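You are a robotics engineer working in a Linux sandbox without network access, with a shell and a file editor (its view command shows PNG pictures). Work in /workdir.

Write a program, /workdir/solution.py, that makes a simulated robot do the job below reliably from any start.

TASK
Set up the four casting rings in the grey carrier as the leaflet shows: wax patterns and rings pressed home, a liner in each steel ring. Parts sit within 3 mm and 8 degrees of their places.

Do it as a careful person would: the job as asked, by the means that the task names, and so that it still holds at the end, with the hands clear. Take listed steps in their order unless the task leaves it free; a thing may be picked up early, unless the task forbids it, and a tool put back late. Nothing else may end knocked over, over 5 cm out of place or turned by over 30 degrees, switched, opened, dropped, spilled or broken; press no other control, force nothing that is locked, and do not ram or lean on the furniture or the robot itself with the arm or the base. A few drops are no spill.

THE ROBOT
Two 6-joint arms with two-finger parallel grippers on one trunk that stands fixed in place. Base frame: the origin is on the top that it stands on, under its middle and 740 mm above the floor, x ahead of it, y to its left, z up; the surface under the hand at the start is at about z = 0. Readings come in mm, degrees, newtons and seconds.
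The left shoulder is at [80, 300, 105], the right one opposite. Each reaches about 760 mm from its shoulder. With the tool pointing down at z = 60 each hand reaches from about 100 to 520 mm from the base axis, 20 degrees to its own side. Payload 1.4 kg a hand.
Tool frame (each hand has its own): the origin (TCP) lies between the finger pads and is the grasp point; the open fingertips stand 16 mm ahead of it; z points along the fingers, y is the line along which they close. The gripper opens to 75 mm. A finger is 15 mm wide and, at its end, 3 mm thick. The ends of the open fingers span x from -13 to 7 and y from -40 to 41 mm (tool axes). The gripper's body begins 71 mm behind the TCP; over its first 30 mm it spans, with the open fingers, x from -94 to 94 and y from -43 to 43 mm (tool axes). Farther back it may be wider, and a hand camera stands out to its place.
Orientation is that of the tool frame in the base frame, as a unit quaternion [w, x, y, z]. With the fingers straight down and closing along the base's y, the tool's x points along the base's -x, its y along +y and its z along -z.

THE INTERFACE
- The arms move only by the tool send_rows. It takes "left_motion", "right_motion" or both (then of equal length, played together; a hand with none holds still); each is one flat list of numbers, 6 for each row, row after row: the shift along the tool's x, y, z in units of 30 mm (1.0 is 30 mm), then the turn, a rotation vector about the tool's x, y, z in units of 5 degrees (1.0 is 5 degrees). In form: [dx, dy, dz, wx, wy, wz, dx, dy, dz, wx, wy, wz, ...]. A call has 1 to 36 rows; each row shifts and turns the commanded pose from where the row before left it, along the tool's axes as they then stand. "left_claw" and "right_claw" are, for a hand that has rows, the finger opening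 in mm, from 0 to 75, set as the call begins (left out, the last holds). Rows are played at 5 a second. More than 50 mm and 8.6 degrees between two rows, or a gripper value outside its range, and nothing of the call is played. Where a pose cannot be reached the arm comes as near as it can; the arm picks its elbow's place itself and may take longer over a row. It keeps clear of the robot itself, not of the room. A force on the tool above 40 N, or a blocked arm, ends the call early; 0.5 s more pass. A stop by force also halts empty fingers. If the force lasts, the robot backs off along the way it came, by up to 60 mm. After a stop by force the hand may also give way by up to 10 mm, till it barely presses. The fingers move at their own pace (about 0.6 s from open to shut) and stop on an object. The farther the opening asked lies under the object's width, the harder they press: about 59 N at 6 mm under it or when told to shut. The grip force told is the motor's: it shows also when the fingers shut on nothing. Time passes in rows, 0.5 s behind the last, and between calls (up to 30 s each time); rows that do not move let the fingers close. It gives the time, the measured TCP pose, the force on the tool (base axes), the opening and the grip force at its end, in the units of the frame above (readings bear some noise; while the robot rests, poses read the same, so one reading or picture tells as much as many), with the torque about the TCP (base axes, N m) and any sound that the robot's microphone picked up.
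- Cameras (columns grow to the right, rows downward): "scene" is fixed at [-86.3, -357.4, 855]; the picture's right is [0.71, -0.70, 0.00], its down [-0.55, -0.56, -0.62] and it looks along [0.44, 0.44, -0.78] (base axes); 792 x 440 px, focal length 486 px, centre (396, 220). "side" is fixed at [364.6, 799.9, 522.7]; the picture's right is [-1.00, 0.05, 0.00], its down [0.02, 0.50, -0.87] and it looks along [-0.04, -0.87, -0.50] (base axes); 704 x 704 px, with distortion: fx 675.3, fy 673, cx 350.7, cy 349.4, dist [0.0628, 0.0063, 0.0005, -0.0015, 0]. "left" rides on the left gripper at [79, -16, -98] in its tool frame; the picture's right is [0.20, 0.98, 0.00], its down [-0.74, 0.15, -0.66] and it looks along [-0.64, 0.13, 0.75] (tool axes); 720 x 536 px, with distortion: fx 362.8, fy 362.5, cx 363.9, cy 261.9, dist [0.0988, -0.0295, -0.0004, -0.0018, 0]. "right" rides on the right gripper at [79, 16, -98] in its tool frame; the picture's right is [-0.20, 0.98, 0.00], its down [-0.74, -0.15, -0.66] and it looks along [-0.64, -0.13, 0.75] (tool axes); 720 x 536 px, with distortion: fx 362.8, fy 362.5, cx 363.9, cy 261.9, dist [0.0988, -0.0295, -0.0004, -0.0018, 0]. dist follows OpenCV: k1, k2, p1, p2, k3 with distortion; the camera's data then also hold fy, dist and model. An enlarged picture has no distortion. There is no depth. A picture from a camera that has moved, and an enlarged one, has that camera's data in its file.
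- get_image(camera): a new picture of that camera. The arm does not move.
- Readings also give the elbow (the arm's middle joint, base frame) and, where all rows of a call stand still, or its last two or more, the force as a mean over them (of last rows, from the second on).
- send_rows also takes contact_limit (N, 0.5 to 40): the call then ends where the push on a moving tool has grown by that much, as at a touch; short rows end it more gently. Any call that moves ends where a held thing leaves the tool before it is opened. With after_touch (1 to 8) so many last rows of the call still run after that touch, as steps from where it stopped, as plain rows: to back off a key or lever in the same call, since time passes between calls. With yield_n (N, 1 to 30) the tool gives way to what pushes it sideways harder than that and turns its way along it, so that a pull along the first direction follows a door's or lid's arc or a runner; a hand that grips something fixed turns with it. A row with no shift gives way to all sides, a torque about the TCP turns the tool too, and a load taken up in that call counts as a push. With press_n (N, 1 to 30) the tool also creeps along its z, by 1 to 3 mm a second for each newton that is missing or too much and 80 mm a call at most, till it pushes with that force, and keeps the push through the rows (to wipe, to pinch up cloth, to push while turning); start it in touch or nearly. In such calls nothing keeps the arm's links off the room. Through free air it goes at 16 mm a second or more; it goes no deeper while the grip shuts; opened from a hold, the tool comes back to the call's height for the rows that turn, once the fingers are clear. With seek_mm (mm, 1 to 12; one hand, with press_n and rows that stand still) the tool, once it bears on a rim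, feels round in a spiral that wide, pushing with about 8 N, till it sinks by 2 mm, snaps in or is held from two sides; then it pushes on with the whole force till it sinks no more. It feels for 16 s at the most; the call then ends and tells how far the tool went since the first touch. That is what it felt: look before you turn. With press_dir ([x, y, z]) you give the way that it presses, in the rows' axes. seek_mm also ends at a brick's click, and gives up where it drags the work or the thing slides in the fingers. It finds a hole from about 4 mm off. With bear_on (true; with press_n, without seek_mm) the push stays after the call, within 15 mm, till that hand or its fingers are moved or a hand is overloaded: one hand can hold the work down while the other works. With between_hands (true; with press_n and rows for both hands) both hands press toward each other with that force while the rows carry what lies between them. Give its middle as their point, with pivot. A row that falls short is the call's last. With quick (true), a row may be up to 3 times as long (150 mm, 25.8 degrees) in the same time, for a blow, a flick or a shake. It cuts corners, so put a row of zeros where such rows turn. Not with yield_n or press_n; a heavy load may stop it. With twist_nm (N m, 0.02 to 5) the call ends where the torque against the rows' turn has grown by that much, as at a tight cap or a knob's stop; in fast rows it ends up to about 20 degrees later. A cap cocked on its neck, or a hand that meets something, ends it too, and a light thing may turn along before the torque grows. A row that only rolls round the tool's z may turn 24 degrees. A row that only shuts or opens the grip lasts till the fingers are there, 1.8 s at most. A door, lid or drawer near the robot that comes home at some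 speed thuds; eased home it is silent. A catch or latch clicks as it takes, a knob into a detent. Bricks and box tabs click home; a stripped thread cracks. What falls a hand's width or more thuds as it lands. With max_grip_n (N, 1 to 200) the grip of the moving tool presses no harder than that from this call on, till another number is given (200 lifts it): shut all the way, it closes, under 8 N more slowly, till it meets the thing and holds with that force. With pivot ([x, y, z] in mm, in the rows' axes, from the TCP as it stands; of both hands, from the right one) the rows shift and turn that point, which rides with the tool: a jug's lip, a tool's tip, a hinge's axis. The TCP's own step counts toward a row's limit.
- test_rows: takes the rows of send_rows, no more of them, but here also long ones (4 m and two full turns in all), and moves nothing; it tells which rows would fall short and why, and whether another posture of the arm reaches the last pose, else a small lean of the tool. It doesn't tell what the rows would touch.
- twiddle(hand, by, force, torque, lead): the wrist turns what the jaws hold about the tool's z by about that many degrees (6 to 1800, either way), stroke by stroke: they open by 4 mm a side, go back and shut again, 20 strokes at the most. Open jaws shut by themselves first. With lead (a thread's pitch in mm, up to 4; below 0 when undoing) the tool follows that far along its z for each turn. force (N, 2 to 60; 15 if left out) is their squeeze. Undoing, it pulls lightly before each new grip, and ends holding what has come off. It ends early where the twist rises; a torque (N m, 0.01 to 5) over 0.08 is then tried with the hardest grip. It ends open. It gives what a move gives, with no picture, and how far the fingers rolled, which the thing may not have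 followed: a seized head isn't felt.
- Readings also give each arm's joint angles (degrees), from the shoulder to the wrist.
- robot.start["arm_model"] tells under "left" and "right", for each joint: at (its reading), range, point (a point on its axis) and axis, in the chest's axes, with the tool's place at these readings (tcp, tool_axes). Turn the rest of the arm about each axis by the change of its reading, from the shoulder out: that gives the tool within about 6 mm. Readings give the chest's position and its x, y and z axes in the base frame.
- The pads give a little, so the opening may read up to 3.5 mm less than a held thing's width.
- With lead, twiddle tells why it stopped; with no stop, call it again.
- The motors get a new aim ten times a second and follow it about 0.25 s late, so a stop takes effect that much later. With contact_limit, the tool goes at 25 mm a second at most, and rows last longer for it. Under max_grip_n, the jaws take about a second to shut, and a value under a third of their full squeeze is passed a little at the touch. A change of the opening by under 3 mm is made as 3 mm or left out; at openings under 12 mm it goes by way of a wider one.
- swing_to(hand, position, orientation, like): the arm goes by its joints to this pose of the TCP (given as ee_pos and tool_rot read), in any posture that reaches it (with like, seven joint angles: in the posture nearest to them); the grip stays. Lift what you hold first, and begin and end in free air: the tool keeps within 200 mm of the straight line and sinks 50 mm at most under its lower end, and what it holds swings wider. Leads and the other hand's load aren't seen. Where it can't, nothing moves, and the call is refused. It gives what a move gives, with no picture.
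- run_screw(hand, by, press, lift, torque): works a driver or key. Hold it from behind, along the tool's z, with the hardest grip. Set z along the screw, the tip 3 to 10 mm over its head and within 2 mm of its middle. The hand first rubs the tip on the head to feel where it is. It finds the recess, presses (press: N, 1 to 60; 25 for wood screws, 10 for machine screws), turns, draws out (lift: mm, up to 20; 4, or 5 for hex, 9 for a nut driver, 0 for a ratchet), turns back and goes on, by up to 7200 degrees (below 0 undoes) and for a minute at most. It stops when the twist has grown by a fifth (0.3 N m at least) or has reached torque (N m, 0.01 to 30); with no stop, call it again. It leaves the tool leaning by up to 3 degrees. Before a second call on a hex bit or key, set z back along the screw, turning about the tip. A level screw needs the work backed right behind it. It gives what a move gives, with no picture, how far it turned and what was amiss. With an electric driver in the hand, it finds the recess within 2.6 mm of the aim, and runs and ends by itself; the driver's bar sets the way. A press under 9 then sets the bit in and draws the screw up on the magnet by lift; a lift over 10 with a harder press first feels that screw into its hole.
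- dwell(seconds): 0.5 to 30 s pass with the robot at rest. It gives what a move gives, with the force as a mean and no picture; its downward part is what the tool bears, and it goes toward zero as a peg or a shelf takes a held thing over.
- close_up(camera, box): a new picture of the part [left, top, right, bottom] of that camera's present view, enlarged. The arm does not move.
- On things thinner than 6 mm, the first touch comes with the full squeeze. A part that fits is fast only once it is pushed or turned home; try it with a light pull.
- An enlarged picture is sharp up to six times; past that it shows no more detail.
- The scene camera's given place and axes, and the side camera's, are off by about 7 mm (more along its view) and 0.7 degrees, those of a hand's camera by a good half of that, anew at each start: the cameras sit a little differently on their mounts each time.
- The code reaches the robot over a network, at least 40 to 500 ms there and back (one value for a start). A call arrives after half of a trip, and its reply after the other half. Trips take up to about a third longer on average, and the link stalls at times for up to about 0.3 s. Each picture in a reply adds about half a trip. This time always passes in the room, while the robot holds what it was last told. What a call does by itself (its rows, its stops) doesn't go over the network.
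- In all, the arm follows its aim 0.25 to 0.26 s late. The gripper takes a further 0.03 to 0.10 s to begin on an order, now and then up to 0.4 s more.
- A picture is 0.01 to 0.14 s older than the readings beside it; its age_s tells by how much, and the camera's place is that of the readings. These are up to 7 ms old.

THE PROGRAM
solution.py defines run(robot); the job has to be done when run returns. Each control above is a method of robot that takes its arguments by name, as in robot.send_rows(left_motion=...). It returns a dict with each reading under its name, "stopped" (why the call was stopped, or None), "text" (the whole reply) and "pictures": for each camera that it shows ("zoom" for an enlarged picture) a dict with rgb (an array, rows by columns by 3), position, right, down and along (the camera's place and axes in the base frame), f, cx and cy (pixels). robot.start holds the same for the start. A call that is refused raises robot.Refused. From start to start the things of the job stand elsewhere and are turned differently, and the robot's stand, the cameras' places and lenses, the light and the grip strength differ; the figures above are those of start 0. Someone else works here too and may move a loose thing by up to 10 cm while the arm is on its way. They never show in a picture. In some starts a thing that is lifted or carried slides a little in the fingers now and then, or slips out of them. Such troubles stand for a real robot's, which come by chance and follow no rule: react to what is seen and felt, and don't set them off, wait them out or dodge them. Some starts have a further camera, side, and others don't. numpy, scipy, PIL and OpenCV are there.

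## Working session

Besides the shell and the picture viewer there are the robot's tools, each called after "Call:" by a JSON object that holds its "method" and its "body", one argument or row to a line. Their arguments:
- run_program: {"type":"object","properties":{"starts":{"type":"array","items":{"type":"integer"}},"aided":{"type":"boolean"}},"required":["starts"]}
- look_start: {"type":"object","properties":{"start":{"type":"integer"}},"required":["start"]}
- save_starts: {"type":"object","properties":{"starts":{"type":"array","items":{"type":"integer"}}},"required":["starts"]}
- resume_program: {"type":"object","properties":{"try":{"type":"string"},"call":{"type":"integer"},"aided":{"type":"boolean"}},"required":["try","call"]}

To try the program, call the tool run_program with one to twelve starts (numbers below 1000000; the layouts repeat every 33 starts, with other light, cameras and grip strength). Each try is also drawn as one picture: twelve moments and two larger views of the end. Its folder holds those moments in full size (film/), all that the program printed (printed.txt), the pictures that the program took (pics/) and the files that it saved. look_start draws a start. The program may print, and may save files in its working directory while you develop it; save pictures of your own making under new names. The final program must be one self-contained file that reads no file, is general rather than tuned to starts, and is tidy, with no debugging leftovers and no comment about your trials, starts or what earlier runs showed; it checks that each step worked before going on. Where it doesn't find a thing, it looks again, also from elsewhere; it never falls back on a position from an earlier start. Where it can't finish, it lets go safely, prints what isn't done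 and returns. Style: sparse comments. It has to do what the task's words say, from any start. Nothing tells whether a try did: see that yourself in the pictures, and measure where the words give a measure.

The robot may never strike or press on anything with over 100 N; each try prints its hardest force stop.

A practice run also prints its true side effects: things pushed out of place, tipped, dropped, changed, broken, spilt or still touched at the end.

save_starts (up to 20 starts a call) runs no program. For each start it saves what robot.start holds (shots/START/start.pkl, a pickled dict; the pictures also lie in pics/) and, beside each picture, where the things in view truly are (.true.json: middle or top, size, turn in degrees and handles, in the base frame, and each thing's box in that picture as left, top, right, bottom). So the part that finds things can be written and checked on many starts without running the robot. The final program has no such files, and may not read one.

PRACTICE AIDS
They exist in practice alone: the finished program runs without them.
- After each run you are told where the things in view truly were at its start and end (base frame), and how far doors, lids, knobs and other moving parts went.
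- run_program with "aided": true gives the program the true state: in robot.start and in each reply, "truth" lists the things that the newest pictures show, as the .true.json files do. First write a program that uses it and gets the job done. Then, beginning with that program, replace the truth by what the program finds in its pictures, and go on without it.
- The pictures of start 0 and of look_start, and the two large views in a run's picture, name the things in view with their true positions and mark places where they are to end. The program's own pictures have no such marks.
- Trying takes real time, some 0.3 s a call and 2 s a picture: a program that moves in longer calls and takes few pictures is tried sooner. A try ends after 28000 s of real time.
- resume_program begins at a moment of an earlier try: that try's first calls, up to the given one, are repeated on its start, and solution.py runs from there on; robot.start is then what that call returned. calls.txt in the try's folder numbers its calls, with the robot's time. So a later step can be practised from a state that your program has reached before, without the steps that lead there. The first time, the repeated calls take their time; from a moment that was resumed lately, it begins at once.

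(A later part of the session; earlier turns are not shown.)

```bash
cd /workdir; wc -l src/*.py; cat src/a_geometry.py src/b_arm.py
```

```text
   174 src/a_geometry.py
   253 src/b_arm.py
   162 src/c_view.py
   202 src/d_shapes.py
   312 src/d_things.py
   288 src/e_world.py
    11 src/ed.py
   502 src/f_job.py
    33 src/fake.py
   100 src/x_dev.py
  2037 total
"""Sets up the four casting rings in the grey carrier. Lengths are in mm, angles in radians."""
import itertools

import cv2
import numpy as np
from scipy import ndimage
from scipy.optimize import least_squares
from scipy.spatial.transform import Rotation

DEG = np.pi / 180
X, Y, Z = 0, 1, 2
UP = np.array([0., 0., 1.])
rng = np.random.default_rng(0)
inv = np.linalg.inv


class Setback(Exception):
    """A step did not work and may be tried again."""


# ---------------------------------------------------------------- geometry

def shift(x=0., y=0., z=0.):
    x, y, z = np.broadcast_arrays(x, y, z)
    T = np.tile(np.eye(4), x.shape + (1, 1))
    T[..., 0, 3], T[..., 1, 3], T[..., 2, 3] = x, y, z
    return T


def turn(axis, angle):
    T = np.tile(np.eye(4), np.shape(angle) + (1, 1))
    i, j = (axis + 1) % 3, (axis + 2) % 3
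    T[..., i, i] = T[..., j, j] = np.cos(angle)
    T[..., j, i] = np.sin(angle)
    T[..., i, j] = -T[..., j, i]
    return T


def twist(v):
    """The pose for a shift and a rotation vector."""
    T = shift(*v[..., :3].T)
    T[..., :3, :3] = Rotation.from_rotvec(v[..., 3:]).as_matrix()
    return T


def nudged(T, x, pivot):
    """A pose shifted and turned in the frame of a pivot."""
    return pivot @ twist(x) @ inv(pivot) @ T


def untwist(T):
    return np.concatenate([T[..., :3, 3], Rotation.from_matrix(T[..., :3, :3]).as_rotvec()], -1)


def apply(T, points):
    points = np.asarray(points, float)
    origin = T[..., :3, 3] if points.ndim == 1 else T[..., None, :3, 3]
    return points @ np.swapaxes(T[..., :3, :3], -1, -2) + origin


def length(v):
    return np.linalg.norm(v, axis=-1)


def unit(v):
    return v / (length(v)[..., None] + 1e-12)


def lean(T):
    """The angle between a pose's z axis and the vertical."""
    return np.arccos(np.clip(T[..., 2, 2], -1, 1))


def grid(*axes):
    return np.stack(np.meshgrid(*axes, indexing='ij'), -1).reshape(-1, len(axes))


def spokes(count):
    """Directions all round the z axis, and the tangents there."""
    return np.moveaxis(turn(Z, np.arange(count) * 2 * np.pi / count)[:, :3, :2], -1, 0)


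def segment_distance(points, a, b):
    a, d = np.asarray(a, float), np.subtract(b, a)
    t = np.clip(((points - a) * d).sum(-1) / (d * d).sum(-1), 0, 1)
    return length(points - a - t[..., None] * d)


# ---------------------------------------------------------------- kinematics

LINKS = [((0, 0, 0), Z), ((20, 0, 0), Y), ((0, 0, 264), Y), ((245, 0, 60), Y), ((0, 0, -74), X), ((0, 0, 0), Z)]
DOWN = np.diag([-1., 1., -1., 1.])
FLANGE = DOWN @ shift(44, 0, 166.25)
MASSES = [(1, (0, 0, 132), 1.2), (2, (122, 0, 30), 1.), (3, (30, 0, -44), .5), (4, (0, 0, 0), .4), (6, (-40, 0, -95), .7)]


def frames(q):
    """The frames after each joint, then the tool's, seen from the shoulder."""
    T, out = np.eye(4), []
    for j, (offset, axis) in enumerate(LINKS):
        T = T @ shift(*offset) @ turn(axis, q[..., j])
        out.append(T)
    return out + [T @ FLANGE]


def solve(T):
    """Joint angles for tool poses seen from the shoulder; NaN where out of reach."""
    wrist = T @ inv(FLANGE)
    x, y, z = np.moveaxis(wrist[..., :3, 3], -1, 0)
    heading = np.arctan2(y, x)
    M = turn(Z, -heading) @ wrist
    pitch = np.arctan2(M[..., 0, 2], M[..., 2, 2])
    r, z = np.hypot(x, y) - 20 + 74 * np.sin(pitch), z + 74 * np.cos(pitch)
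    upper, fore = 264., np.hypot(245., 60.)
    cosine = (r * r + z * z - upper ** 2 - fore ** 2) / (2 * upper * fore)
    bend = np.arccos(np.where(abs(cosine) < 1, cosine, np.nan))
    shoulder = np.arctan2(r, z) - np.arctan2(fore * np.sin(bend), upper + fore * cosine)
    elbow = bend - np.arctan2(245., 60.)
    return np.stack([heading, shoulder, elbow, pitch - shoulder - elbow, -np.arcsin(np.clip(M[..., 1, 2], -1, 1)),
                     np.arctan2(M[..., 1, 0], M[..., 1, 1])], -1)


def jacobian(q, point=(0, 0, 0)):
    F = frames(q)
    axes = np.array([F[j][:3, axis] for j, (_, axis) in enumerate(LINKS)])
    levers = apply(F[6], point) - np.array([f[:3, 3] for f in F[:6]])
    return np.vstack([np.cross(axes, levers).T, axes.T])


def gravity(q):
    """The torque of the arm's weight on each joint, in N m."""
    F = frames(q)
    torque = np.zeros(np.shape(q))
    for k, centre, mass in MASSES:
        for j, (_, axis) in enumerate(LINKS[:k + 1]):
            moment = np.cross(apply(F[k], centre) - F[j][..., :3, 3], UP * -.00981 * mass)
            torque[..., j] += (moment * F[j][..., :3, axis]).sum(-1)
    return torque


def tool_pose(point, yaw, tilt, roll=0.):
    """Fingers down at a point; a positive tilt points them toward the camera's side."""
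    return shift(*np.moveaxis(np.asarray(point, float), -1, 0)) @ turn(Z, yaw) @ DOWN @ turn(Y, tilt) @ turn(X, roll)


# The robot's shape as balls: (x, z, radius) for a finger, (x, y, z, radius) otherwise.
FINGER = np.array([(5, 14, 2), (1, 14, 2), (-3, 14, 2), (4, 7, 3), (-2, 7, 3), (-8, 7, 3), (3, -1, 4), (-6, -1, 4),
                   (-14, -1, 4), (2, -11, 5), (-10, -11, 5), (-21, -11, 5), (0, -23, 7), (-15, -23, 7), (-29, -23, 7),
                   (-2, -37, 9), (-21, -37, 9), (-40, -38, 9), (-3, -54, 11), (-28, -54, 11), (-52, -50, 11),
                   (-68, -57, 11), (-85, -62, 11), (-3, -68, 11), (-28, -68, 11), (-55, -68, 11)], float)
BODY = np.array([(x, y, -76, 16) for x in (-82, -57, -32, -7) for y in (-27, 0, 27)] + [(-80, 0, -98, 18)]
                + [(-44, 0, z, 32) for z in (-100, -125, -150, -175)], float)
BRACKET = np.array([(x, -.14 * (x + 44), .14 * x - 121, 8) for x in range(-5, 71, 15)] + [(86, -18, -107, 18)], float)
LIMBS = {3: np.array([(50, 0, -74, 38), (72, 0, -74, 36), (35, 0, -29, 34), (0, 0, 0, 42)], float),
         2: np.array([(245 * t, 0, 60 * t, 46) for t in (.8, .6, .4, .2, 0)]),
         1: np.array([(0, 0, 264 * t, 42) for t in (.8, .6, .4, .2, 0)])}


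FINGER_FILLING = np.array([(x, 16 - back, r) for back in 11 * 1.14 ** np.arange(14) - 10 for r in [1.4 + .14 * back]
                           for x in np.linspace(7 - r, r - 5 - .82 * back, 7)])


def finger_balls(finger, width):
    x, z, r = np.repeat(finger, 2, 0).T
    return np.c_[x, (width / 2 + .8 * r) * np.tile([-1, 1], len(finger)), z, r]


def hand_balls(side, width):
    return np.vstack([finger_balls(FINGER, width), BODY, BRACKET * [1, side, 1, 1]])


def place_balls(T, balls):
    centres = apply(T, balls[:, :3])
    return np.concatenate([centres, np.broadcast_to(balls[:, 3:], centres.shape[:-1] + (1,))], -1)


# ---------------------------------------------------------------- one arm

STIFFNESS = np.array([80, 80, 80, 10, 10, 10.])
FRICTION = np.array([.42, .7, .9, 1.2, 1.1, 1.]) * DEG
JITTER = np.array([.12, .18, .18, .2, .2, .2]) * DEG
# What is calibrated: the arm's mount, the camera's mount, joint offsets, joint flex and backlash.
ERROR_MEAN = np.r_[np.zeros(18), np.array([0, .03, .03, .45, .6, .5, -.17, -.07, -.03, -.06, -.12, -.07]) * DEG]
ERROR_SPREAD = np.r_[10, 5, 4, np.array([.7, 1, .7]) * DEG, 3, 3, 3, [.4 * DEG] * 3, [3 * DEG] * 6,
                     np.array([.01, .08, .08, .25, .25, .25] + [.07] * 6) * DEG]


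class Arm:
    def __init__(self, robot, name):
        self.robot, self.name, self.side = robot, name, 1 if name == 'left' else -1
        self.shoulder = shift(60, 300 * self.side, 105)
        self.mount = shift(78.6, -16.3 * self.side, -98) @ turn(Z, -(90 + 11.7 * self.side) * DEG) \
            @ turn(X, 41.06 * DEG) @ turn(Z, np.pi)
        self.low, self.high = np.array([[-145, -88, -88, -178, -88, -118], [145, 118, 85, -2, 88, 118]]) * DEG
        self.lens = robot.start['pictures'][name]
        self.errors, self.cast = ERROR_MEAN.copy(), np.zeros(2, np.float32)
        self.lag_precision = np.tile(np.diag([1 / .3, 1 / .1, 1 / .4, 1 / .1]) ** 2, (6, 1, 1))
        self.lag_evidence = np.array([self.lag_precision[j] @ [FRICTION[j], .05 * DEG, 0, 0] for j in range(6)])
        self.held, self.in_hand, self.taken_at, self.fingertip = None, None, None, None
        self.snaps, self.shyness = 0, 0
        self.read(robot.start)
        self.aim = self.q.copy()

    def read(self, reply):
        a, s = reply[self.name + '_joint angles'], self.side
        q = np.array([-s * a[0], a[1], a[3] - 90, a[4] - 90, s * (a[5] - 90), s * a[6]]) * DEG
        J = jacobian(q)[:3] / .13
        miss = (reply[self.name + '_ee_pos'] - self.nominal(q)[:3, 3]) / .13
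        self.q = q + np.linalg.solve(J.T @ J + np.eye(6) / (.035 * DEG) ** 2, J.T @ miss)
        self.width = reply[self.name + '_width']
        self.snaps += 'heard: snap' in reply.get('text', '')

    def nominal(self, q):
        return self.shoulder @ frames(q)[6]

    def bent(self, q, strain=0., errors=None):
        """True joint angles for motor angles q; strain is the aim's lead over them."""
        e = self.errors if errors is None else errors
        return q + e[12:18] + e[18:24] * gravity(q) + e[24:30] * np.tanh(4 * strain / DEG)

    def base(self, errors=None):
        return self.shoulder @ twist((self.errors if errors is None else errors)[:6])

    def lens_pose(self, errors=None):
        return self.mount @ twist((self.errors if errors is None else errors)[6:12])

    def tool_at(self, q, strain=0., errors=None):
        return self.base(errors) @ frames(self.bent(q, strain, errors))[6]

    @property
    def tool(self):
        return self.tool_at(self.q, self.aim - self.q)

    def joints_for(self, T):
        true = solve(inv(self.base()) @ T)
        return 2 * true - self.bent(true)

    def slack(self, q):
        """The distance to the nearest joint limit."""
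        return np.nan_to_num(np.minimum(q - self.low, self.high - q).min(-1), nan=-1)

    def balls(self, q, width, load=True):
        """The balls of the hand with its load, then of the wrist, the forearm and the upper arm."""
        F, base, hand = frames(self.bent(q)), self.base(), hand_balls(self.side, width)
        if load and self.held:
            hand = np.vstack([hand, place_balls(self.in_hand, self.held.shape.balls)])
        return np.concatenate([place_balls(base @ F[k], b) for k, b in [(6, hand), *LIMBS.items()]], -2)

    def body_gap(self, q, balls):
        """The distance from the arm's balls to the zones that the controller keeps around the trunk and the arms' roots."""
        p, r = balls[..., :3], balls[..., 3]
        shoulder, elbow = ((self.base() @ f)[..., None, :3, 3] for f in frames(self.bent(q))[1:3])
        near, far = (segment_distance(p, (60, y, 0), (60, y, 90)) - 75 for y in (300 * self.side, -300 * self.side))
        own = np.minimum(near, segment_distance(p, shoulder, elbow) - 58)
        trunk = np.minimum.reduce([far, segment_distance(p, (0, 0, 0), (-200, 0, 700)) - 45,
                                   segment_distance(p, (0, 0, 0), (0, 0, 60)) - 68])
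        return np.minimum((own - r)[..., :-10].min(-1), (trunk - r)[..., :-3].min(-1)) - self.shyness

    def lag_terms(self, q, way):
        load = gravity(q)
        return np.stack([way, way * abs(load), np.ones(6), load], -1)

    def lead(self, q, way):
        """How far the aim must lie beyond q to overcome friction and sag."""
        weights = np.linalg.solve(self.lag_precision, self.lag_evidence[..., None])[..., 0]
        return (self.lag_terms(q, way) * weights).sum(-1)

    def learn_lag(self, way):
        terms = self.lag_terms(self.q, way) * abs(way)[:, None] / .2
        self.lag_precision += terms[:, :, None] * terms[:, None, :]
        self.lag_evidence += terms * (self.aim - self.q)[:, None] / .2

    def play(self, aims, hold=1, width=None, test=False, **options):
        """Sends joint aims as rows, split so that no row is too long."""
        path = [self.aim]
        for aim in list(aims) + [aims[-1]] * hold:
            aim = np.clip(aim, self.low + .2 * DEG, self.high - .2 * DEG)
            for count in itertools.count(1):
                q = np.linspace(path[-1], aim, count + 1)
                steps = self.steps(q)
                if length(steps[:, :3]).max() < 45 and length(steps[:, 3:]).max() < 8.2 * DEG:
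                    break
            path += list(q[1:])
        if width is not None:
            options[self.name + '_claw'] = float(width)
        for i in range(0, len(path) - 1, 36):
            q = np.array(path[i:i + 37])
            rows = {self.name + '_motion': (self.steps(q) / np.repeat([30, 5 * DEG], 3)).ravel().tolist()}
            if test and 'fall short' in self.robot.test_rows(**rows)['text']:
                note('refused', self.robot.last['text'][:200], q[0] / DEG, q[-1] / DEG)
                self.shyness += 12
                raise Setback('the arm cannot go there')
            reply = self.robot.send_rows(**rows, **options)
            self.read(reply)
            self.aim = q[-1]
            if reply['stopped'] or 'out of reach' in reply['text']:
                note('short', [l for l in reply['text'].split('\n') if not l.startswith(('left_', 'right_', 'chest', 'clock'))], self.q / DEG, self.aim / DEG)
                self.recover()
                raise Setback(reply['stopped'] or 'the arm fell short')
            if self.held and self.width < 3:
                raise Setback('it slipped from the fingers')

    def steps(self, q):
        T = self.nominal(q)
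        return untwist(inv(T[:-1]) @ T[1:])

    def swing(self, q):
        """Sets the commanded pose absolutely."""
        T = self.nominal(q)
        self.read(self.robot.swing_to(hand=self.name, position=T[:3, 3].tolist(),
                                      orientation=np.roll(Rotation.from_matrix(T[:3, :3]).as_quat(), 1).tolist()))
        self.aim = q.copy()

    def recover(self):
        """After a stop the commanded pose is unknown: rises into free air and sets it anew."""
        T = self.nominal(self.q)
        count = int(np.clip((120 - T[2, 3]) / 10, 1, 7))
        row = np.r_[T[2, :3] / 3, 0, 0, 0]
        self.read(self.robot.send_rows(**{self.name + '_motion': np.tile(row, count).tolist()}))
        try:
            self.swing(np.clip(self.q, self.low + DEG, self.high - DEG))
        except self.robot.Refused:
            self.aim = self.q.copy()

    def follow(self, path, step=40., hold=1, **options):
        """Moves through joint waypoints, leading each joint by its friction."""
        aims, last, way = [], self.q, np.zeros(6)
        for q in path:
            travel = q - last
            way = np.where(abs(travel) > .1 * DEG, np.sign(travel), way)
            reach = abs(jacobian(q)[:3] @ travel).sum()
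            count = int(max(reach / step, abs(travel).max() / (step * .19 * DEG))) + 1
            lead = self.lead(q, way)
            aims += [p + lead for p in np.linspace(last, q, count + 1)[1:]] + [q + lead] * (count > 2)
            last = q
        self.play(aims, hold, test=True, **options)
        if hold:
            self.learn_lag(way * (abs(travel) > 2 * DEG))

    def glide(self, goal, step=12., **options):
        """Moves the tool to a pose along a straight line."""
        start = self.tool
        move = np.r_[goal[:3, 3] - start[:3, 3], untwist(inv(start) @ goal)[3:]]
        count = int(max(length(move[:3]) / step, length(move[3:]) / (5 * DEG))) + 1
        poses = [shift(*move[:3] * t) @ start @ twist(np.r_[0, 0, 0, move[3:] * t])
                 for t in np.linspace(0, 1, count + 1)[1:]]
        path = self.joints_for(np.array(poses))
        if self.slack(path).min() < -2 * DEG:
            raise Setback('out of reach')
        self.follow(path, **options)

    def rise(self, height):
        """Lifts the tool straight up as far as it can go, and the rest of the way with the shoulder."""
        path = self.joints_for(shift(z=np.linspace(0, height, int(height / 12) + 2)[1:]) @ self.tool)
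        within = np.logical_and.accumulate(self.slack(path) > min(0, self.slack(self.q) - DEG))
        path = list(path[within])
        if not within.all():
            q = path[-1] if path else self.q
            path.append(q + height * (1 - within.mean()) / jacobian(q)[2, 1] * np.eye(6)[1])
        self.follow(path)

    def grip(self, width, force=None):
        options = {} if force is None else {'max_grip_n': float(force)}
        self.play([self.aim], hold=0, width=width, **options)

    def step_joints(self, change):
        """Moves only the joints with a change; friction keeps the others where they are."""
        way = np.sign(change)
        strain, lead = self.aim - self.q, self.lead(self.q, way)
        lead = np.where(way * (strain - lead) > 0, strain, lead)
        self.play([np.where(way != 0, self.q + change + lead, self.aim)], hold=2)

    def settle(self, point, goal, weights, tolerance, attitude, tries=8):
        """Brings a point of the tool to a goal. Each joint that moves adds its own jitter, so few are used."""
        for attempt in range(tries + 1):
            T = self.tool
            miss = weights @ (goal - apply(T, point))
            if length(miss) < tolerance or attempt == tries:
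                return length(miss) < tolerance
            twist_weights = np.array([.25, .25, .1]) / DEG
            miss = np.r_[miss, twist_weights * untwist(attitude @ inv(T))[3:]]
            J = jacobian(self.bent(self.q), point)
            J = np.vstack([weights @ J[:3], twist_weights[:, None] * J[3:]])
            options = []
            for used in itertools.product((0, 1), repeat=6):
                change = np.linalg.lstsq(J * used, miss, rcond=1e-6)[0] * used
                if any(used) and self.slack(self.q + change) > min(1.5 * DEG, self.slack(self.q) - .1 * DEG):
                    cost = ((J @ change - miss) ** 2).sum() + ((J * used * JITTER) ** 2).sum()
                    options.append((cost, tuple(change)))
            if not options:
                return False
            self.step_joints(np.array(min(options)[1]))

    def lower(self, point, height):
        """Lowers a point of the tool with the shoulder alone, which is the steadiest way. Gives how far it stays above."""
        for attempt in range(3):
            above = apply(self.tool, point)[2] - height
            if above < .7:
                break
            change = -min(above, 12 if attempt == 0 else 3) / jacobian(self.bent(self.q), point)[2, 1]
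            self.step_joints(change * np.eye(6)[1])
        return apply(self.tool, point)[2] - height

    def hover(self, goal, point, height):
        """The pose from which lowering a point by this height leads to a goal."""
        q = self.joints_for(goal)
        if np.isnan(q).any():
            raise Setback('out of reach')
        return self.tool_at(q + height / jacobian(self.bent(q), point)[2, 1] * np.eye(6)[1])

    def line_up(self, goal, point, height, tolerance, tries=8):
        """Brings a point of the tool to where lowering takes it to the goal. Tells whether it is there."""
        hover = self.hover(goal, point, height)
        drift = (apply(goal, point) - apply(hover, point)) / height
        weights = np.array([[1, 0, drift[0]], [0, 1, drift[1]], [0, 0, .25 * tolerance]])
        if tries and length(untwist(inv(hover @ shift(*point)) @ self.tool @ shift(*point)) * [1, 1, 1, 120, 120, 40]) > 6:
            self.glide(hover)
        return self.settle(point, apply(hover, point), weights, tolerance, hover, tries)

    def press(self, goal, point, force):
        """Pushes straight down at a point of the tool, by aiming each joint beyond a goal as far as its spring asks."""
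        q = self.joints_for(goal)
        rest = q + self.lead(q, np.zeros(6))
        bend = -force / 1000 * jacobian(self.bent(q), point)[2] / STIFFNESS
        self.play(np.vstack([np.linspace(self.aim, rest, 4)[1:], np.linspace(rest, rest + bend, 11)[1:]]), hold=3)
        note('   force', np.array(self.robot.last[self.name + '_ft_force']), apply(self.tool, point) - apply(goal, point))
        self.play(np.linspace(self.aim, self.q + self.lead(self.q, np.zeros(6)), 5)[1:], hold=2)
```

```bash
cd /workdir; cat src/c_view.py src/d_shapes.py
```

```text
# ---------------------------------------------------------------- pictures

TABLE_CHROMA = np.array([-.23, -.09])


class View:
    """An undistorted picture from a hand camera, whole or enlarged around a point."""

    def __init__(self, arm, others, point=None, half=None):
        self.arm, self.q, self.strain, self.width = arm, arm.q.copy(), arm.aim - arm.q, arm.width
        self.others = others
        self.pose = arm.tool @ arm.lens_pose()
        picture = arm.robot.close_up(camera=arm.name, box=self.box(point, half))['pictures']['zoom']
        self.rgb, self.f, self.centre = picture['rgb'], picture['f'], np.array([picture['cx'], picture['cy']])
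        self.cache = {}

    def box(self, point, half):
        lens = self.arm.lens
        size = np.array(lens['rgb'].shape[1::-1])
        if point is None:
            return [0, 0, *size.tolist()]
        p = apply(inv(self.pose), point)
        ray = p[:2] / p[2]
        r2 = min(ray @ ray, 1.5)
        middle = ray * (1 + lens['dist'][0] * r2 + lens['dist'][1] * r2 ** 2) * lens['f'] + [lens['cx'], lens['cy']]
        extent = size * np.clip(2 * half * lens['f'] / p[2] / size[1], 1 / 6, 1)
        corner = np.clip(middle - extent / 2, 0, size - extent)
        return [int(v) for v in (*corner, *(corner + extent))]

    def update(self):
        self.pose = self.arm.tool_at(self.q, self.strain) @ self.arm.lens_pose()

    @property
    def eye(self):
        return self.pose[:3, 3]

    def project(self, points):
        p = (points - self.eye) @ self.pose[:3, :3]
        return p[..., :2] / np.maximum(p[..., 2:], 1e-3) * self.f + self.centre

    def rays(self, pixels):
        xy = (np.asarray(pixels, float) - self.centre) / self.f
        return np.concatenate([xy, np.ones_like(xy[..., :1])], -1) @ self.pose[:3, :3].T

    def on_plane(self, pixels, z):
        rays = self.rays(pixels)
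        return self.eye + rays * (z - self.eye[2]) / np.minimum(rays[..., 2:], -1e-3)

    def sample(self, image, pixels):
        size = np.array(self.rgb.shape[1::-1])
        x, y = np.moveaxis(np.clip((pixels + .5) * image.shape[1] / size[0], 0,
                                   np.array(image.shape[1::-1]) - 1).astype(int), -1, 0)
        return image[y, x]

    def cached(self, key, make):
        if key not in self.cache:
            self.cache[key] = make()
        return self.cache[key]

    def robot_depth(self):
        """For each pixel, the distance from which on the robot hides things."""
        def make():
            height, width = self.rgb.shape[:2]
            rays = unit(self.rays(grid(np.arange(1.5, height, 4), np.arange(1.5, width, 4))[:, ::-1]))
            hand = np.vstack([finger_balls(np.vstack([FINGER_FILLING, FINGER[12:]]), self.width), BODY])
            hand = place_balls(self.pose @ inv(self.arm.lens_pose()), hand)
            image = hits(self.eye, rays, np.vstack([hand, self.others]) * [1, 1, 1, 1.12] + [0, 0, 0, .8])
            image = image.reshape(-1, len(np.arange(1.5, width, 4)))
            image[[0, -1]] = image[:, [0, -1]] = 0
            return image
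        return self.cached('depth', make)

    def shows(self, points):
        return self.sample(self.robot_depth(), self.project(points)) > length(points - self.eye)

    def chroma(self):
        """Log ratios of red and blue to green."""
        level = np.log(cv2.GaussianBlur(self.rgb.astype(np.float32), (0, 0), .8) + 3)
        return level[..., ::2] - level[..., 1:2]

    def colour(self, name):
        def make():
            u, v = np.moveaxis(self.chroma() - self.arm.cast, -1, 0)
            lit = self.rgb.max(-1) > 22
            table = np.hypot(u - TABLE_CHROMA[0], v - TABLE_CHROMA[1]) < .085
            return lit & {'red': (u > .42) & (v > -.4), 'yellow': (v < -.42) & (u > -.15) & (u < .45),
                          'green': (u < -.42) & (v < -.19), 'blue': (u < -.17) & (v > .2), 'table': table,
                          'grey': ~table & (np.hypot(u, v) < .3)}[name]
        return self.cached(name, make)

    def tint(self, colour, pixels):
        """How much an edge at each pixel counts for a thing of this colour, if one is given."""
        if colour is None:
            return np.ones(pixels.shape[:-1])
        return self.sample(self.cached((colour,), lambda: cv2.dilate(np.float32(self.colour(colour)), np.ones((7, 7)))),
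                           pixels) * .5 + .5

    def edges(self, blur):
        """Edge direction (as a doubled angle) and saturated strength, at a scale in pixels."""
        scale = max(1, 2 ** int(round(np.log2(blur / 1.3))))

        def make():
            small = cv2.resize(self.rgb, None, fx=1 / scale, fy=1 / scale, interpolation=cv2.INTER_AREA)
            level = np.log(cv2.GaussianBlur(small.astype(np.float32), (0, 0), 1.1) + 20)
            gy, gx = np.gradient(level, axis=(0, 1))
            xx, xy, yy = (gx * gx).sum(-1), (gx * gy).sum(-1), (gy * gy).sum(-1)
            return np.stack([xx - yy, 2 * xy], -1) / (xx + yy + .035 ** 2)[..., None]
        return self.cached(scale, make)

    def normals(self, points, tangents):
        pixels = self.project(points)
        return pixels, unit(self.project(points + .1 * tangents) - pixels)[..., ::-1] * [1, -1]

    def agreement(self, points, tangents, slack, colour=None):
        """From -1 to 1, whether an edge runs along each tangent within about slack mm."""
        pixels, n = self.normals(points, tangents)
        field = self.sample(self.edges(slack * self.f / length(points.reshape(-1, 3).mean(0) - self.eye)), pixels)
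        along = field[..., 0] * (n[..., 0] ** 2 - n[..., 1] ** 2) + field[..., 1] * 2 * n[..., 0] * n[..., 1]
        return along * self.shows(points) * self.tint(colour, pixels)

    def nearest_edges(self, pixels, normals, window):
        """Along each normal, the offset to the best edge within a window, and whether there is one."""
        blur = np.clip(window / 4, .6, 3)
        t = np.arange(-np.ceil(window + 2 * blur), np.ceil(window + 2 * blur) + .1, .5)
        image = self.cached('float', lambda: self.rgb.astype(np.float32))
        along = normals[:, ::-1] * [1, -1]
        profile = 0
        for aside in (-1.5, 0, 1.5):
            at = (pixels[:, None] + aside * along[:, None] + t[:, None] * normals[:, None]).astype(np.float32)
            profile = profile + cv2.remap(image, at, None, cv2.INTER_LINEAR, borderMode=cv2.BORDER_REPLICATE) / 3
        slope = length(ndimage.gaussian_filter1d(profile, 2 * blur, axis=1, order=1)) * 2
        slope /= profile.mean((1, 2))[:, None] + 30
        a, b, c = slope[:, :-2], slope[:, 1:-1], slope[:, 2:]
        worth = np.sqrt(b) * (b > a) * (b >= c) * (b > .018) * np.maximum(1 - (t[1:-1] / window) ** 2, 0)
        rows, k = np.arange(len(pixels)), worth.argmax(1)
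        a, b, c = a[rows, k], b[rows, k], c[rows, k]
        return t[k + 1] + .25 * (a - c) / np.minimum(a - 2 * b + c, -1e-9), worth[rows, k] > 0


def look_poses(arm, point, distances, count, tilts=(-45, 30)):
    """Random joint angles from which the camera sees a point above its fingers."""
    T = tool_pose(np.zeros(3), rng.uniform(-np.pi, np.pi, count), rng.uniform(*tilts, count) * DEG,
                  rng.uniform(-20, 20, count) * DEG)
    camera = T @ arm.lens_pose()
    ray = unit(np.c_[rng.uniform(-.5, .5, count), rng.uniform(-.45, -.25, count), np.ones(count)])
    ray = (camera[:, :3, :3] @ ray[..., None])[..., 0]
    T[:, :3, 3] = point - ray * rng.uniform(*distances, (count, 1)) - camera[:, :3, 3]
    q = arm.joints_for(T)
    return q[arm.slack(q) > 4 * DEG]


def hits(eye, rays, balls):
    """How far each ray goes before it passes through a ball."""
    along = np.float32(rays) @ np.float32(balls[:, :3] - eye).T
    least = np.sqrt(np.maximum(length(balls[:, :3] - eye) ** 2 - balls[:, 3] ** 2, 400), dtype=np.float32)
    return np.where(along > least, along, np.float32(1e6)).min(-1)


def blocked(eye, points, balls):
    return hits(eye, unit(points - eye), balls) < length(points - eye)


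# ---------------------------------------------------------------- shapes and how they are fitted to pictures

class Shape:
    """Edges and solids of a thing in its own frame, whose z axis points up once it is in place."""

    def __init__(self, circles=(), walls=(), lumps=(), lines=(), solids=(), colour=None):
        """A lump is a superellipsoid: its pose, half sizes and exponent."""
        self.circles, self.walls, self.lumps, self.lines, self.colour = circles, walls, lumps, lines, colour
        self.solids = np.array(solids, float).reshape(-1, 4)
        if len(solids):
            self.radius, self.height = self.solids[:, 1].max(), self.solids[:, 3].max()
            r = min(self.radius, self.height / 2)
            self.balls = np.array([(0, 0, z, self.radius + .25 * r) for z in (r, self.height - r)])

    def contains(self, points, grow):
        r, z = length(points[..., :2])[..., None], points[..., 2:]
        inner, outer, bottom, top = self.solids.T
        inside = ((r > inner - grow) & (r < outer + grow) & (z > bottom - grow) & (z < top + grow)).any(-1)
        for T, half, power in self.lumps:
            inside |= (abs((points - T[:3, 3]) @ T[:3, :3] / (half + grow)) ** power).sum(-1) < 1
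        return inside

    def outline(self, eye, spacing):
        """Points and tangents of the edges that can be seen from an eye."""
        points, tangents, lines = [], [], list(self.lines)
        for *centre, r in self.circles:
            out, along = spokes(max(16, int(2 * np.pi * r / spacing)))
            points.append(centre + r * out)
            tangents.append(along)
        for T, half, power in self.lumps:
            sight = unit(eye - T[:3, 3])
            across = unit(np.cross(sight, UP))
            out, along = spokes(24) @ np.array([across, np.cross(sight, across), sight])
            p = out @ T[:3, :3] * half
            p = np.sign(p) * abs(p) ** (1 / (power - 1))
            points.append(apply(T, half * p / np.linalg.norm(p, power, -1, True)))
            tangents.append(along)
        for r0, z0, r1, z1 in self.walls:
            cosine = (r0 + (r1 - r0) * (eye[2] - z0) / (z1 - z0)) / length(eye[:2])
            for s in (-1, 1) * int(abs(cosine) < 1):
                angle = np.arctan2(eye[1], eye[0]) + s * np.arccos(cosine)
                out = np.array([np.cos(angle), np.sin(angle), 0])
                lines.append((r0 * out + z0 * UP, r1 * out + z1 * UP))
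        for a, b in lines:
            span = np.subtract(b, a)
            count = max(8, int(length(span) / spacing))
            points.append(a + span * (np.arange(count)[:, None] + .5) / count)
            tangents.append(np.tile(unit(span), (count, 1)))
        points, tangents = np.vstack(points), np.vstack(tangents)
        rays = points[:, None] + unit(eye - points)[:, None] * np.arange(.5, 70, .5)[:, None]
        seen = ~self.contains(rays, -.1).any(-1)
        return points[seen], tangents[seen]


def visible_outline(view, shape, T, spacing, screens=()):
    points, tangents = shape.outline(apply(inv(T), view.eye), spacing)
    world = apply(T, points)
    seen = view.shows(world) & (world[:, 2] > -4)
    for thing in screens:
        seen[seen] = ~thing.hides(view.eye, world[seen])
    return points[seen], tangents[seen]


def fit(views, shape, start, pivot, spread, windows, spacing=2., screens=(), x=np.zeros(6)):
    """Pulls a shape's outline onto the nearest edges. Gives its pose and the share of the outline that matches."""
    spread = np.asarray(spread, float)
    for window in windows:
        T, matches, total = nudged(start, x, pivot), [], 0
        for view in views:
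            points, tangents = visible_outline(view, shape, T, spacing, screens)
            if len(points) < 8:
                continue
            reach = max(window * view.f / length(T[:3, 3] - view.eye), 1.8)
            pixels, normals = view.normals(apply(T, points), tangents @ T[:3, :3].T)
            offset, found = view.nearest_edges(pixels, normals, reach)
            matches.append((view, points[found], pixels[found] + offset[found, None] * normals[found],
                            normals[found] * 3.5 / reach))
            total += len(points)
        if sum(len(m[1]) for m in matches) < 8:
            return start, 0.
        tint = np.concatenate([view.tint(shape.colour, edges) for view, _, edges, _ in matches])

        def misses(x):
            T = nudged(start, x, pivot)
            return np.concatenate([((view.project(apply(T, points)) - edges) * normals).sum(-1)
                                   for view, points, edges, normals in matches])

        for _ in range(4):
            miss = misses(x)
            J = np.array([misses(x + step) - miss for step in np.diag(spread) * 1e-3]).T * 1e3
            weighted = J.T * .25 * tint ** 2 / (1 + miss ** 2)
            x = x - spread * np.linalg.solve(weighted @ J + np.eye(6), weighted @ miss + x / spread)
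    return nudged(start, x, pivot), (tint[abs(misses(x)) < 1.5].sum() + 4) / (total + 12)


def search(views, shape, T, pivot, spread, screens=(), slack=1.5, finest=.4):
    """Like fit, for a start that may be farther off than the edges lie apart."""
    outlines = [(view, *visible_outline(view, shape, T, 2., screens)) for view in views]
    trials, spread = rng.normal(size=(1500, 6)), np.asarray(spread, float)
    for scale in (1, .6, .35):
        poses = nudged(T, trials * spread, pivot)
        scores = [view.agreement(apply(poses, points), tangents @ np.swapaxes(poses[:, :3, :3], 1, 2), slack * scale,
                                 shape.colour) for view, points, tangents in outlines if len(points)]
        scores = np.hstack([np.zeros((len(trials), 5))] + scores).mean(-1)
        best = trials[np.argsort(.004 * (trials ** 2).sum(-1) - scores)[:15]]
        trials = np.repeat(best, 60, 0) + rng.normal(size=(900, 6)) * .3 * scale
    rival = best[length(best - best[0]).argmax()]
    fits = [fit(views, shape, T, pivot, spread, np.geomspace(window, finest, 4), 1., screens, x * spread)
            for x, window in ((np.zeros(6), 2.5), (best[0], 1.2), (rival, 1.2))]
    return max(fits, key=lambda pair: pair[1] - .004 * ((untwist(inv(pivot) @ pair[0] @ inv(T) @ pivot) / spread) ** 2).sum())


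COLOURS = ('red', 'green', 'yellow', 'blue')
POCKETS = dict(zip(COLOURS, [(-37, -35), (37, -35), (-37, 35), (37, 35)]))
DISC_RADII = dict(zip(COLOURS, (12.92, 15.92, 18.43, 20.9)))
BASE_RADII = dict(zip(COLOURS, (21.5, 24.5, 27, 29.5)))
POCKET_FLOOR = 8.4
DISCS = Shape(circles=[(*POCKETS[c], POCKET_FLOOR, DISC_RADII[c]) for c in COLOURS])


def find_discs(view):
    """The carrier's pose by its four coloured discs, as this view alone gives it, or None."""
    blobs, clear = {}, cv2.resize(view.robot_depth(), view.rgb.shape[1::-1], interpolation=cv2.INTER_NEAREST) > 1e5
    for c in COLOURS:
        _, _, stats, centres = cv2.connectedComponentsWithStats(np.uint8(view.colour(c) & clear))
        places = view.on_plane(centres[1:], POCKET_FLOOR)
        depth = (places - view.eye) @ view.pose[:3, 2]
        area = stats[1:, 4] * (depth / view.f) ** 2 * depth / (view.eye[2] - POCKET_FLOOR)
        sized = abs(np.log(np.maximum(area, 1) / (np.pi * DISC_RADII[c] ** 2))) < .75
        blobs[c] = list(centres[1:][sized])
    model = np.array([(*POCKETS[c], POCKET_FLOOR) for c in COLOURS])
    for pixels in itertools.islice(itertools.product(*blobs.values()), 2000):
        places = view.on_plane(np.array(pixels), POCKET_FLOOR)
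        a, b = (model[:, :2] @ [1, 1j]), (places - places.mean(0))[:, :2] @ [1, 1j]
        ratio = b @ a.conj() / (a @ a.conj())
        if abs(b - ratio * a).max() > 9 or abs(abs(ratio) - 1) > .25:
            continue
        start = shift(*places.mean(0)[:2]) @ turn(Z, np.angle(ratio))
        spread = np.array([30, 30, 30, .1, .1, .1])
        x = least_squares(lambda x: np.r_[(view.project(apply(start @ twist(x * spread), model)) - pixels).ravel(), x],
                          np.zeros(6)).x
        T, share = fit([view], DISCS, start @ twist(x * spread), start, spread, (3, 2, 1.2, .6))
        if share > .8 and lean(T) < 15 * DEG:
            return T
    return None


def fingertip(arm):
    """The point of the shut fingers that stands out farthest in the arm's pictures."""
    return np.array([6.3, -.5 * arm.side, 14.7])


def find_fingertip(views):
    """The ray from the camera to the tip of the shut fingers, which stays put in all whole pictures."""
    view = views[0]
    guess = apply(inv(view.arm.mount), fingertip(view.arm))
    left, top = (guess[:2] / guess[2] * view.f + view.centre - 35).astype(int)
    patch = np.percentile([v.rgb[top:top + 70, left:left + 70, 1] for v in views], 65, 0)
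    patch = cv2.resize(patch, None, fx=4, fy=4)
    blobs = ndimage.label(patch < np.percentile(patch, [4, 60]).mean())[0]
    rows, columns = np.nonzero(blobs == np.bincount(blobs[-1], minlength=2)[1:].argmax() + 1)
    if not len(rows) or rows.min() == 0:
        return None
    pixel = np.array([columns[rows < rows.min() + 16].mean(), rows.min()]) / 4 - .375 + [left, top]
    return (pixel - view.centre) / view.f


def calibrate(arms, sightings):
    """Finds both arms' errors and the carrier's place from (view, carrier as the camera saw it) pairs."""
    guess = sightings[0][0].pose @ sightings[0][1]
    guess = shift(*guess[:2, 3]) @ turn(Z, np.arctan2(guess[1, 0], guess[0, 0]))
    groups = [[s for s in sightings if s[0].arm is arm] for arm in arms]
    size = len(ERROR_MEAN)

    def unpack(x):
        return ERROR_MEAN + x[3:].reshape(2, size) * ERROR_SPREAD, guess @ shift(*x[:2] * 10) @ turn(Z, x[2] * DEG)

    def misses(x):
        errors, carrier = unpack(x)
        out = []
        for arm, e, group in zip(arms, errors, groups):
            if group:
                q, strain, seen = (np.array(a) for a in zip(*[(v.q, v.strain, T) for v, T in group]))
                miss = untwist(inv(carrier) @ arm.tool_at(q, strain, e) @ arm.lens_pose(e) @ seen)
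                far = np.maximum(length(seen[:, :3, 3]) / 250, 1)[:, None]
                out.append(miss / (np.array([.4, .4, .4, .15 * DEG, .15 * DEG, .12 * DEG]) * far ** 1.5))
        return np.vstack(out)

    def fingertip_misses(x):
        return np.ravel([(p[:2] - p[2] * arm.fingertip) / .3 for arm, e in zip(arms, unpack(x)[0])
                         if arm.fingertip is not None for p in [apply(inv(arm.lens_pose(e)), fingertip(arm))]])

    x, weights = np.zeros(3 + 2 * size), 1.
    for softness in (30, 10, 4, 3, 3):
        x = least_squares(lambda x: np.r_[(misses(x) * weights).ravel(), fingertip_misses(x), x[3:]], x, max_nfev=4).x
        weights = 1 / np.sqrt(1 + (length(misses(x))[:, None] / softness) ** 2 / 2)
    errors, carrier = unpack(x)
    for arm, e in zip(arms, errors):
        arm.errors = e
    return carrier, length(misses(x))
```

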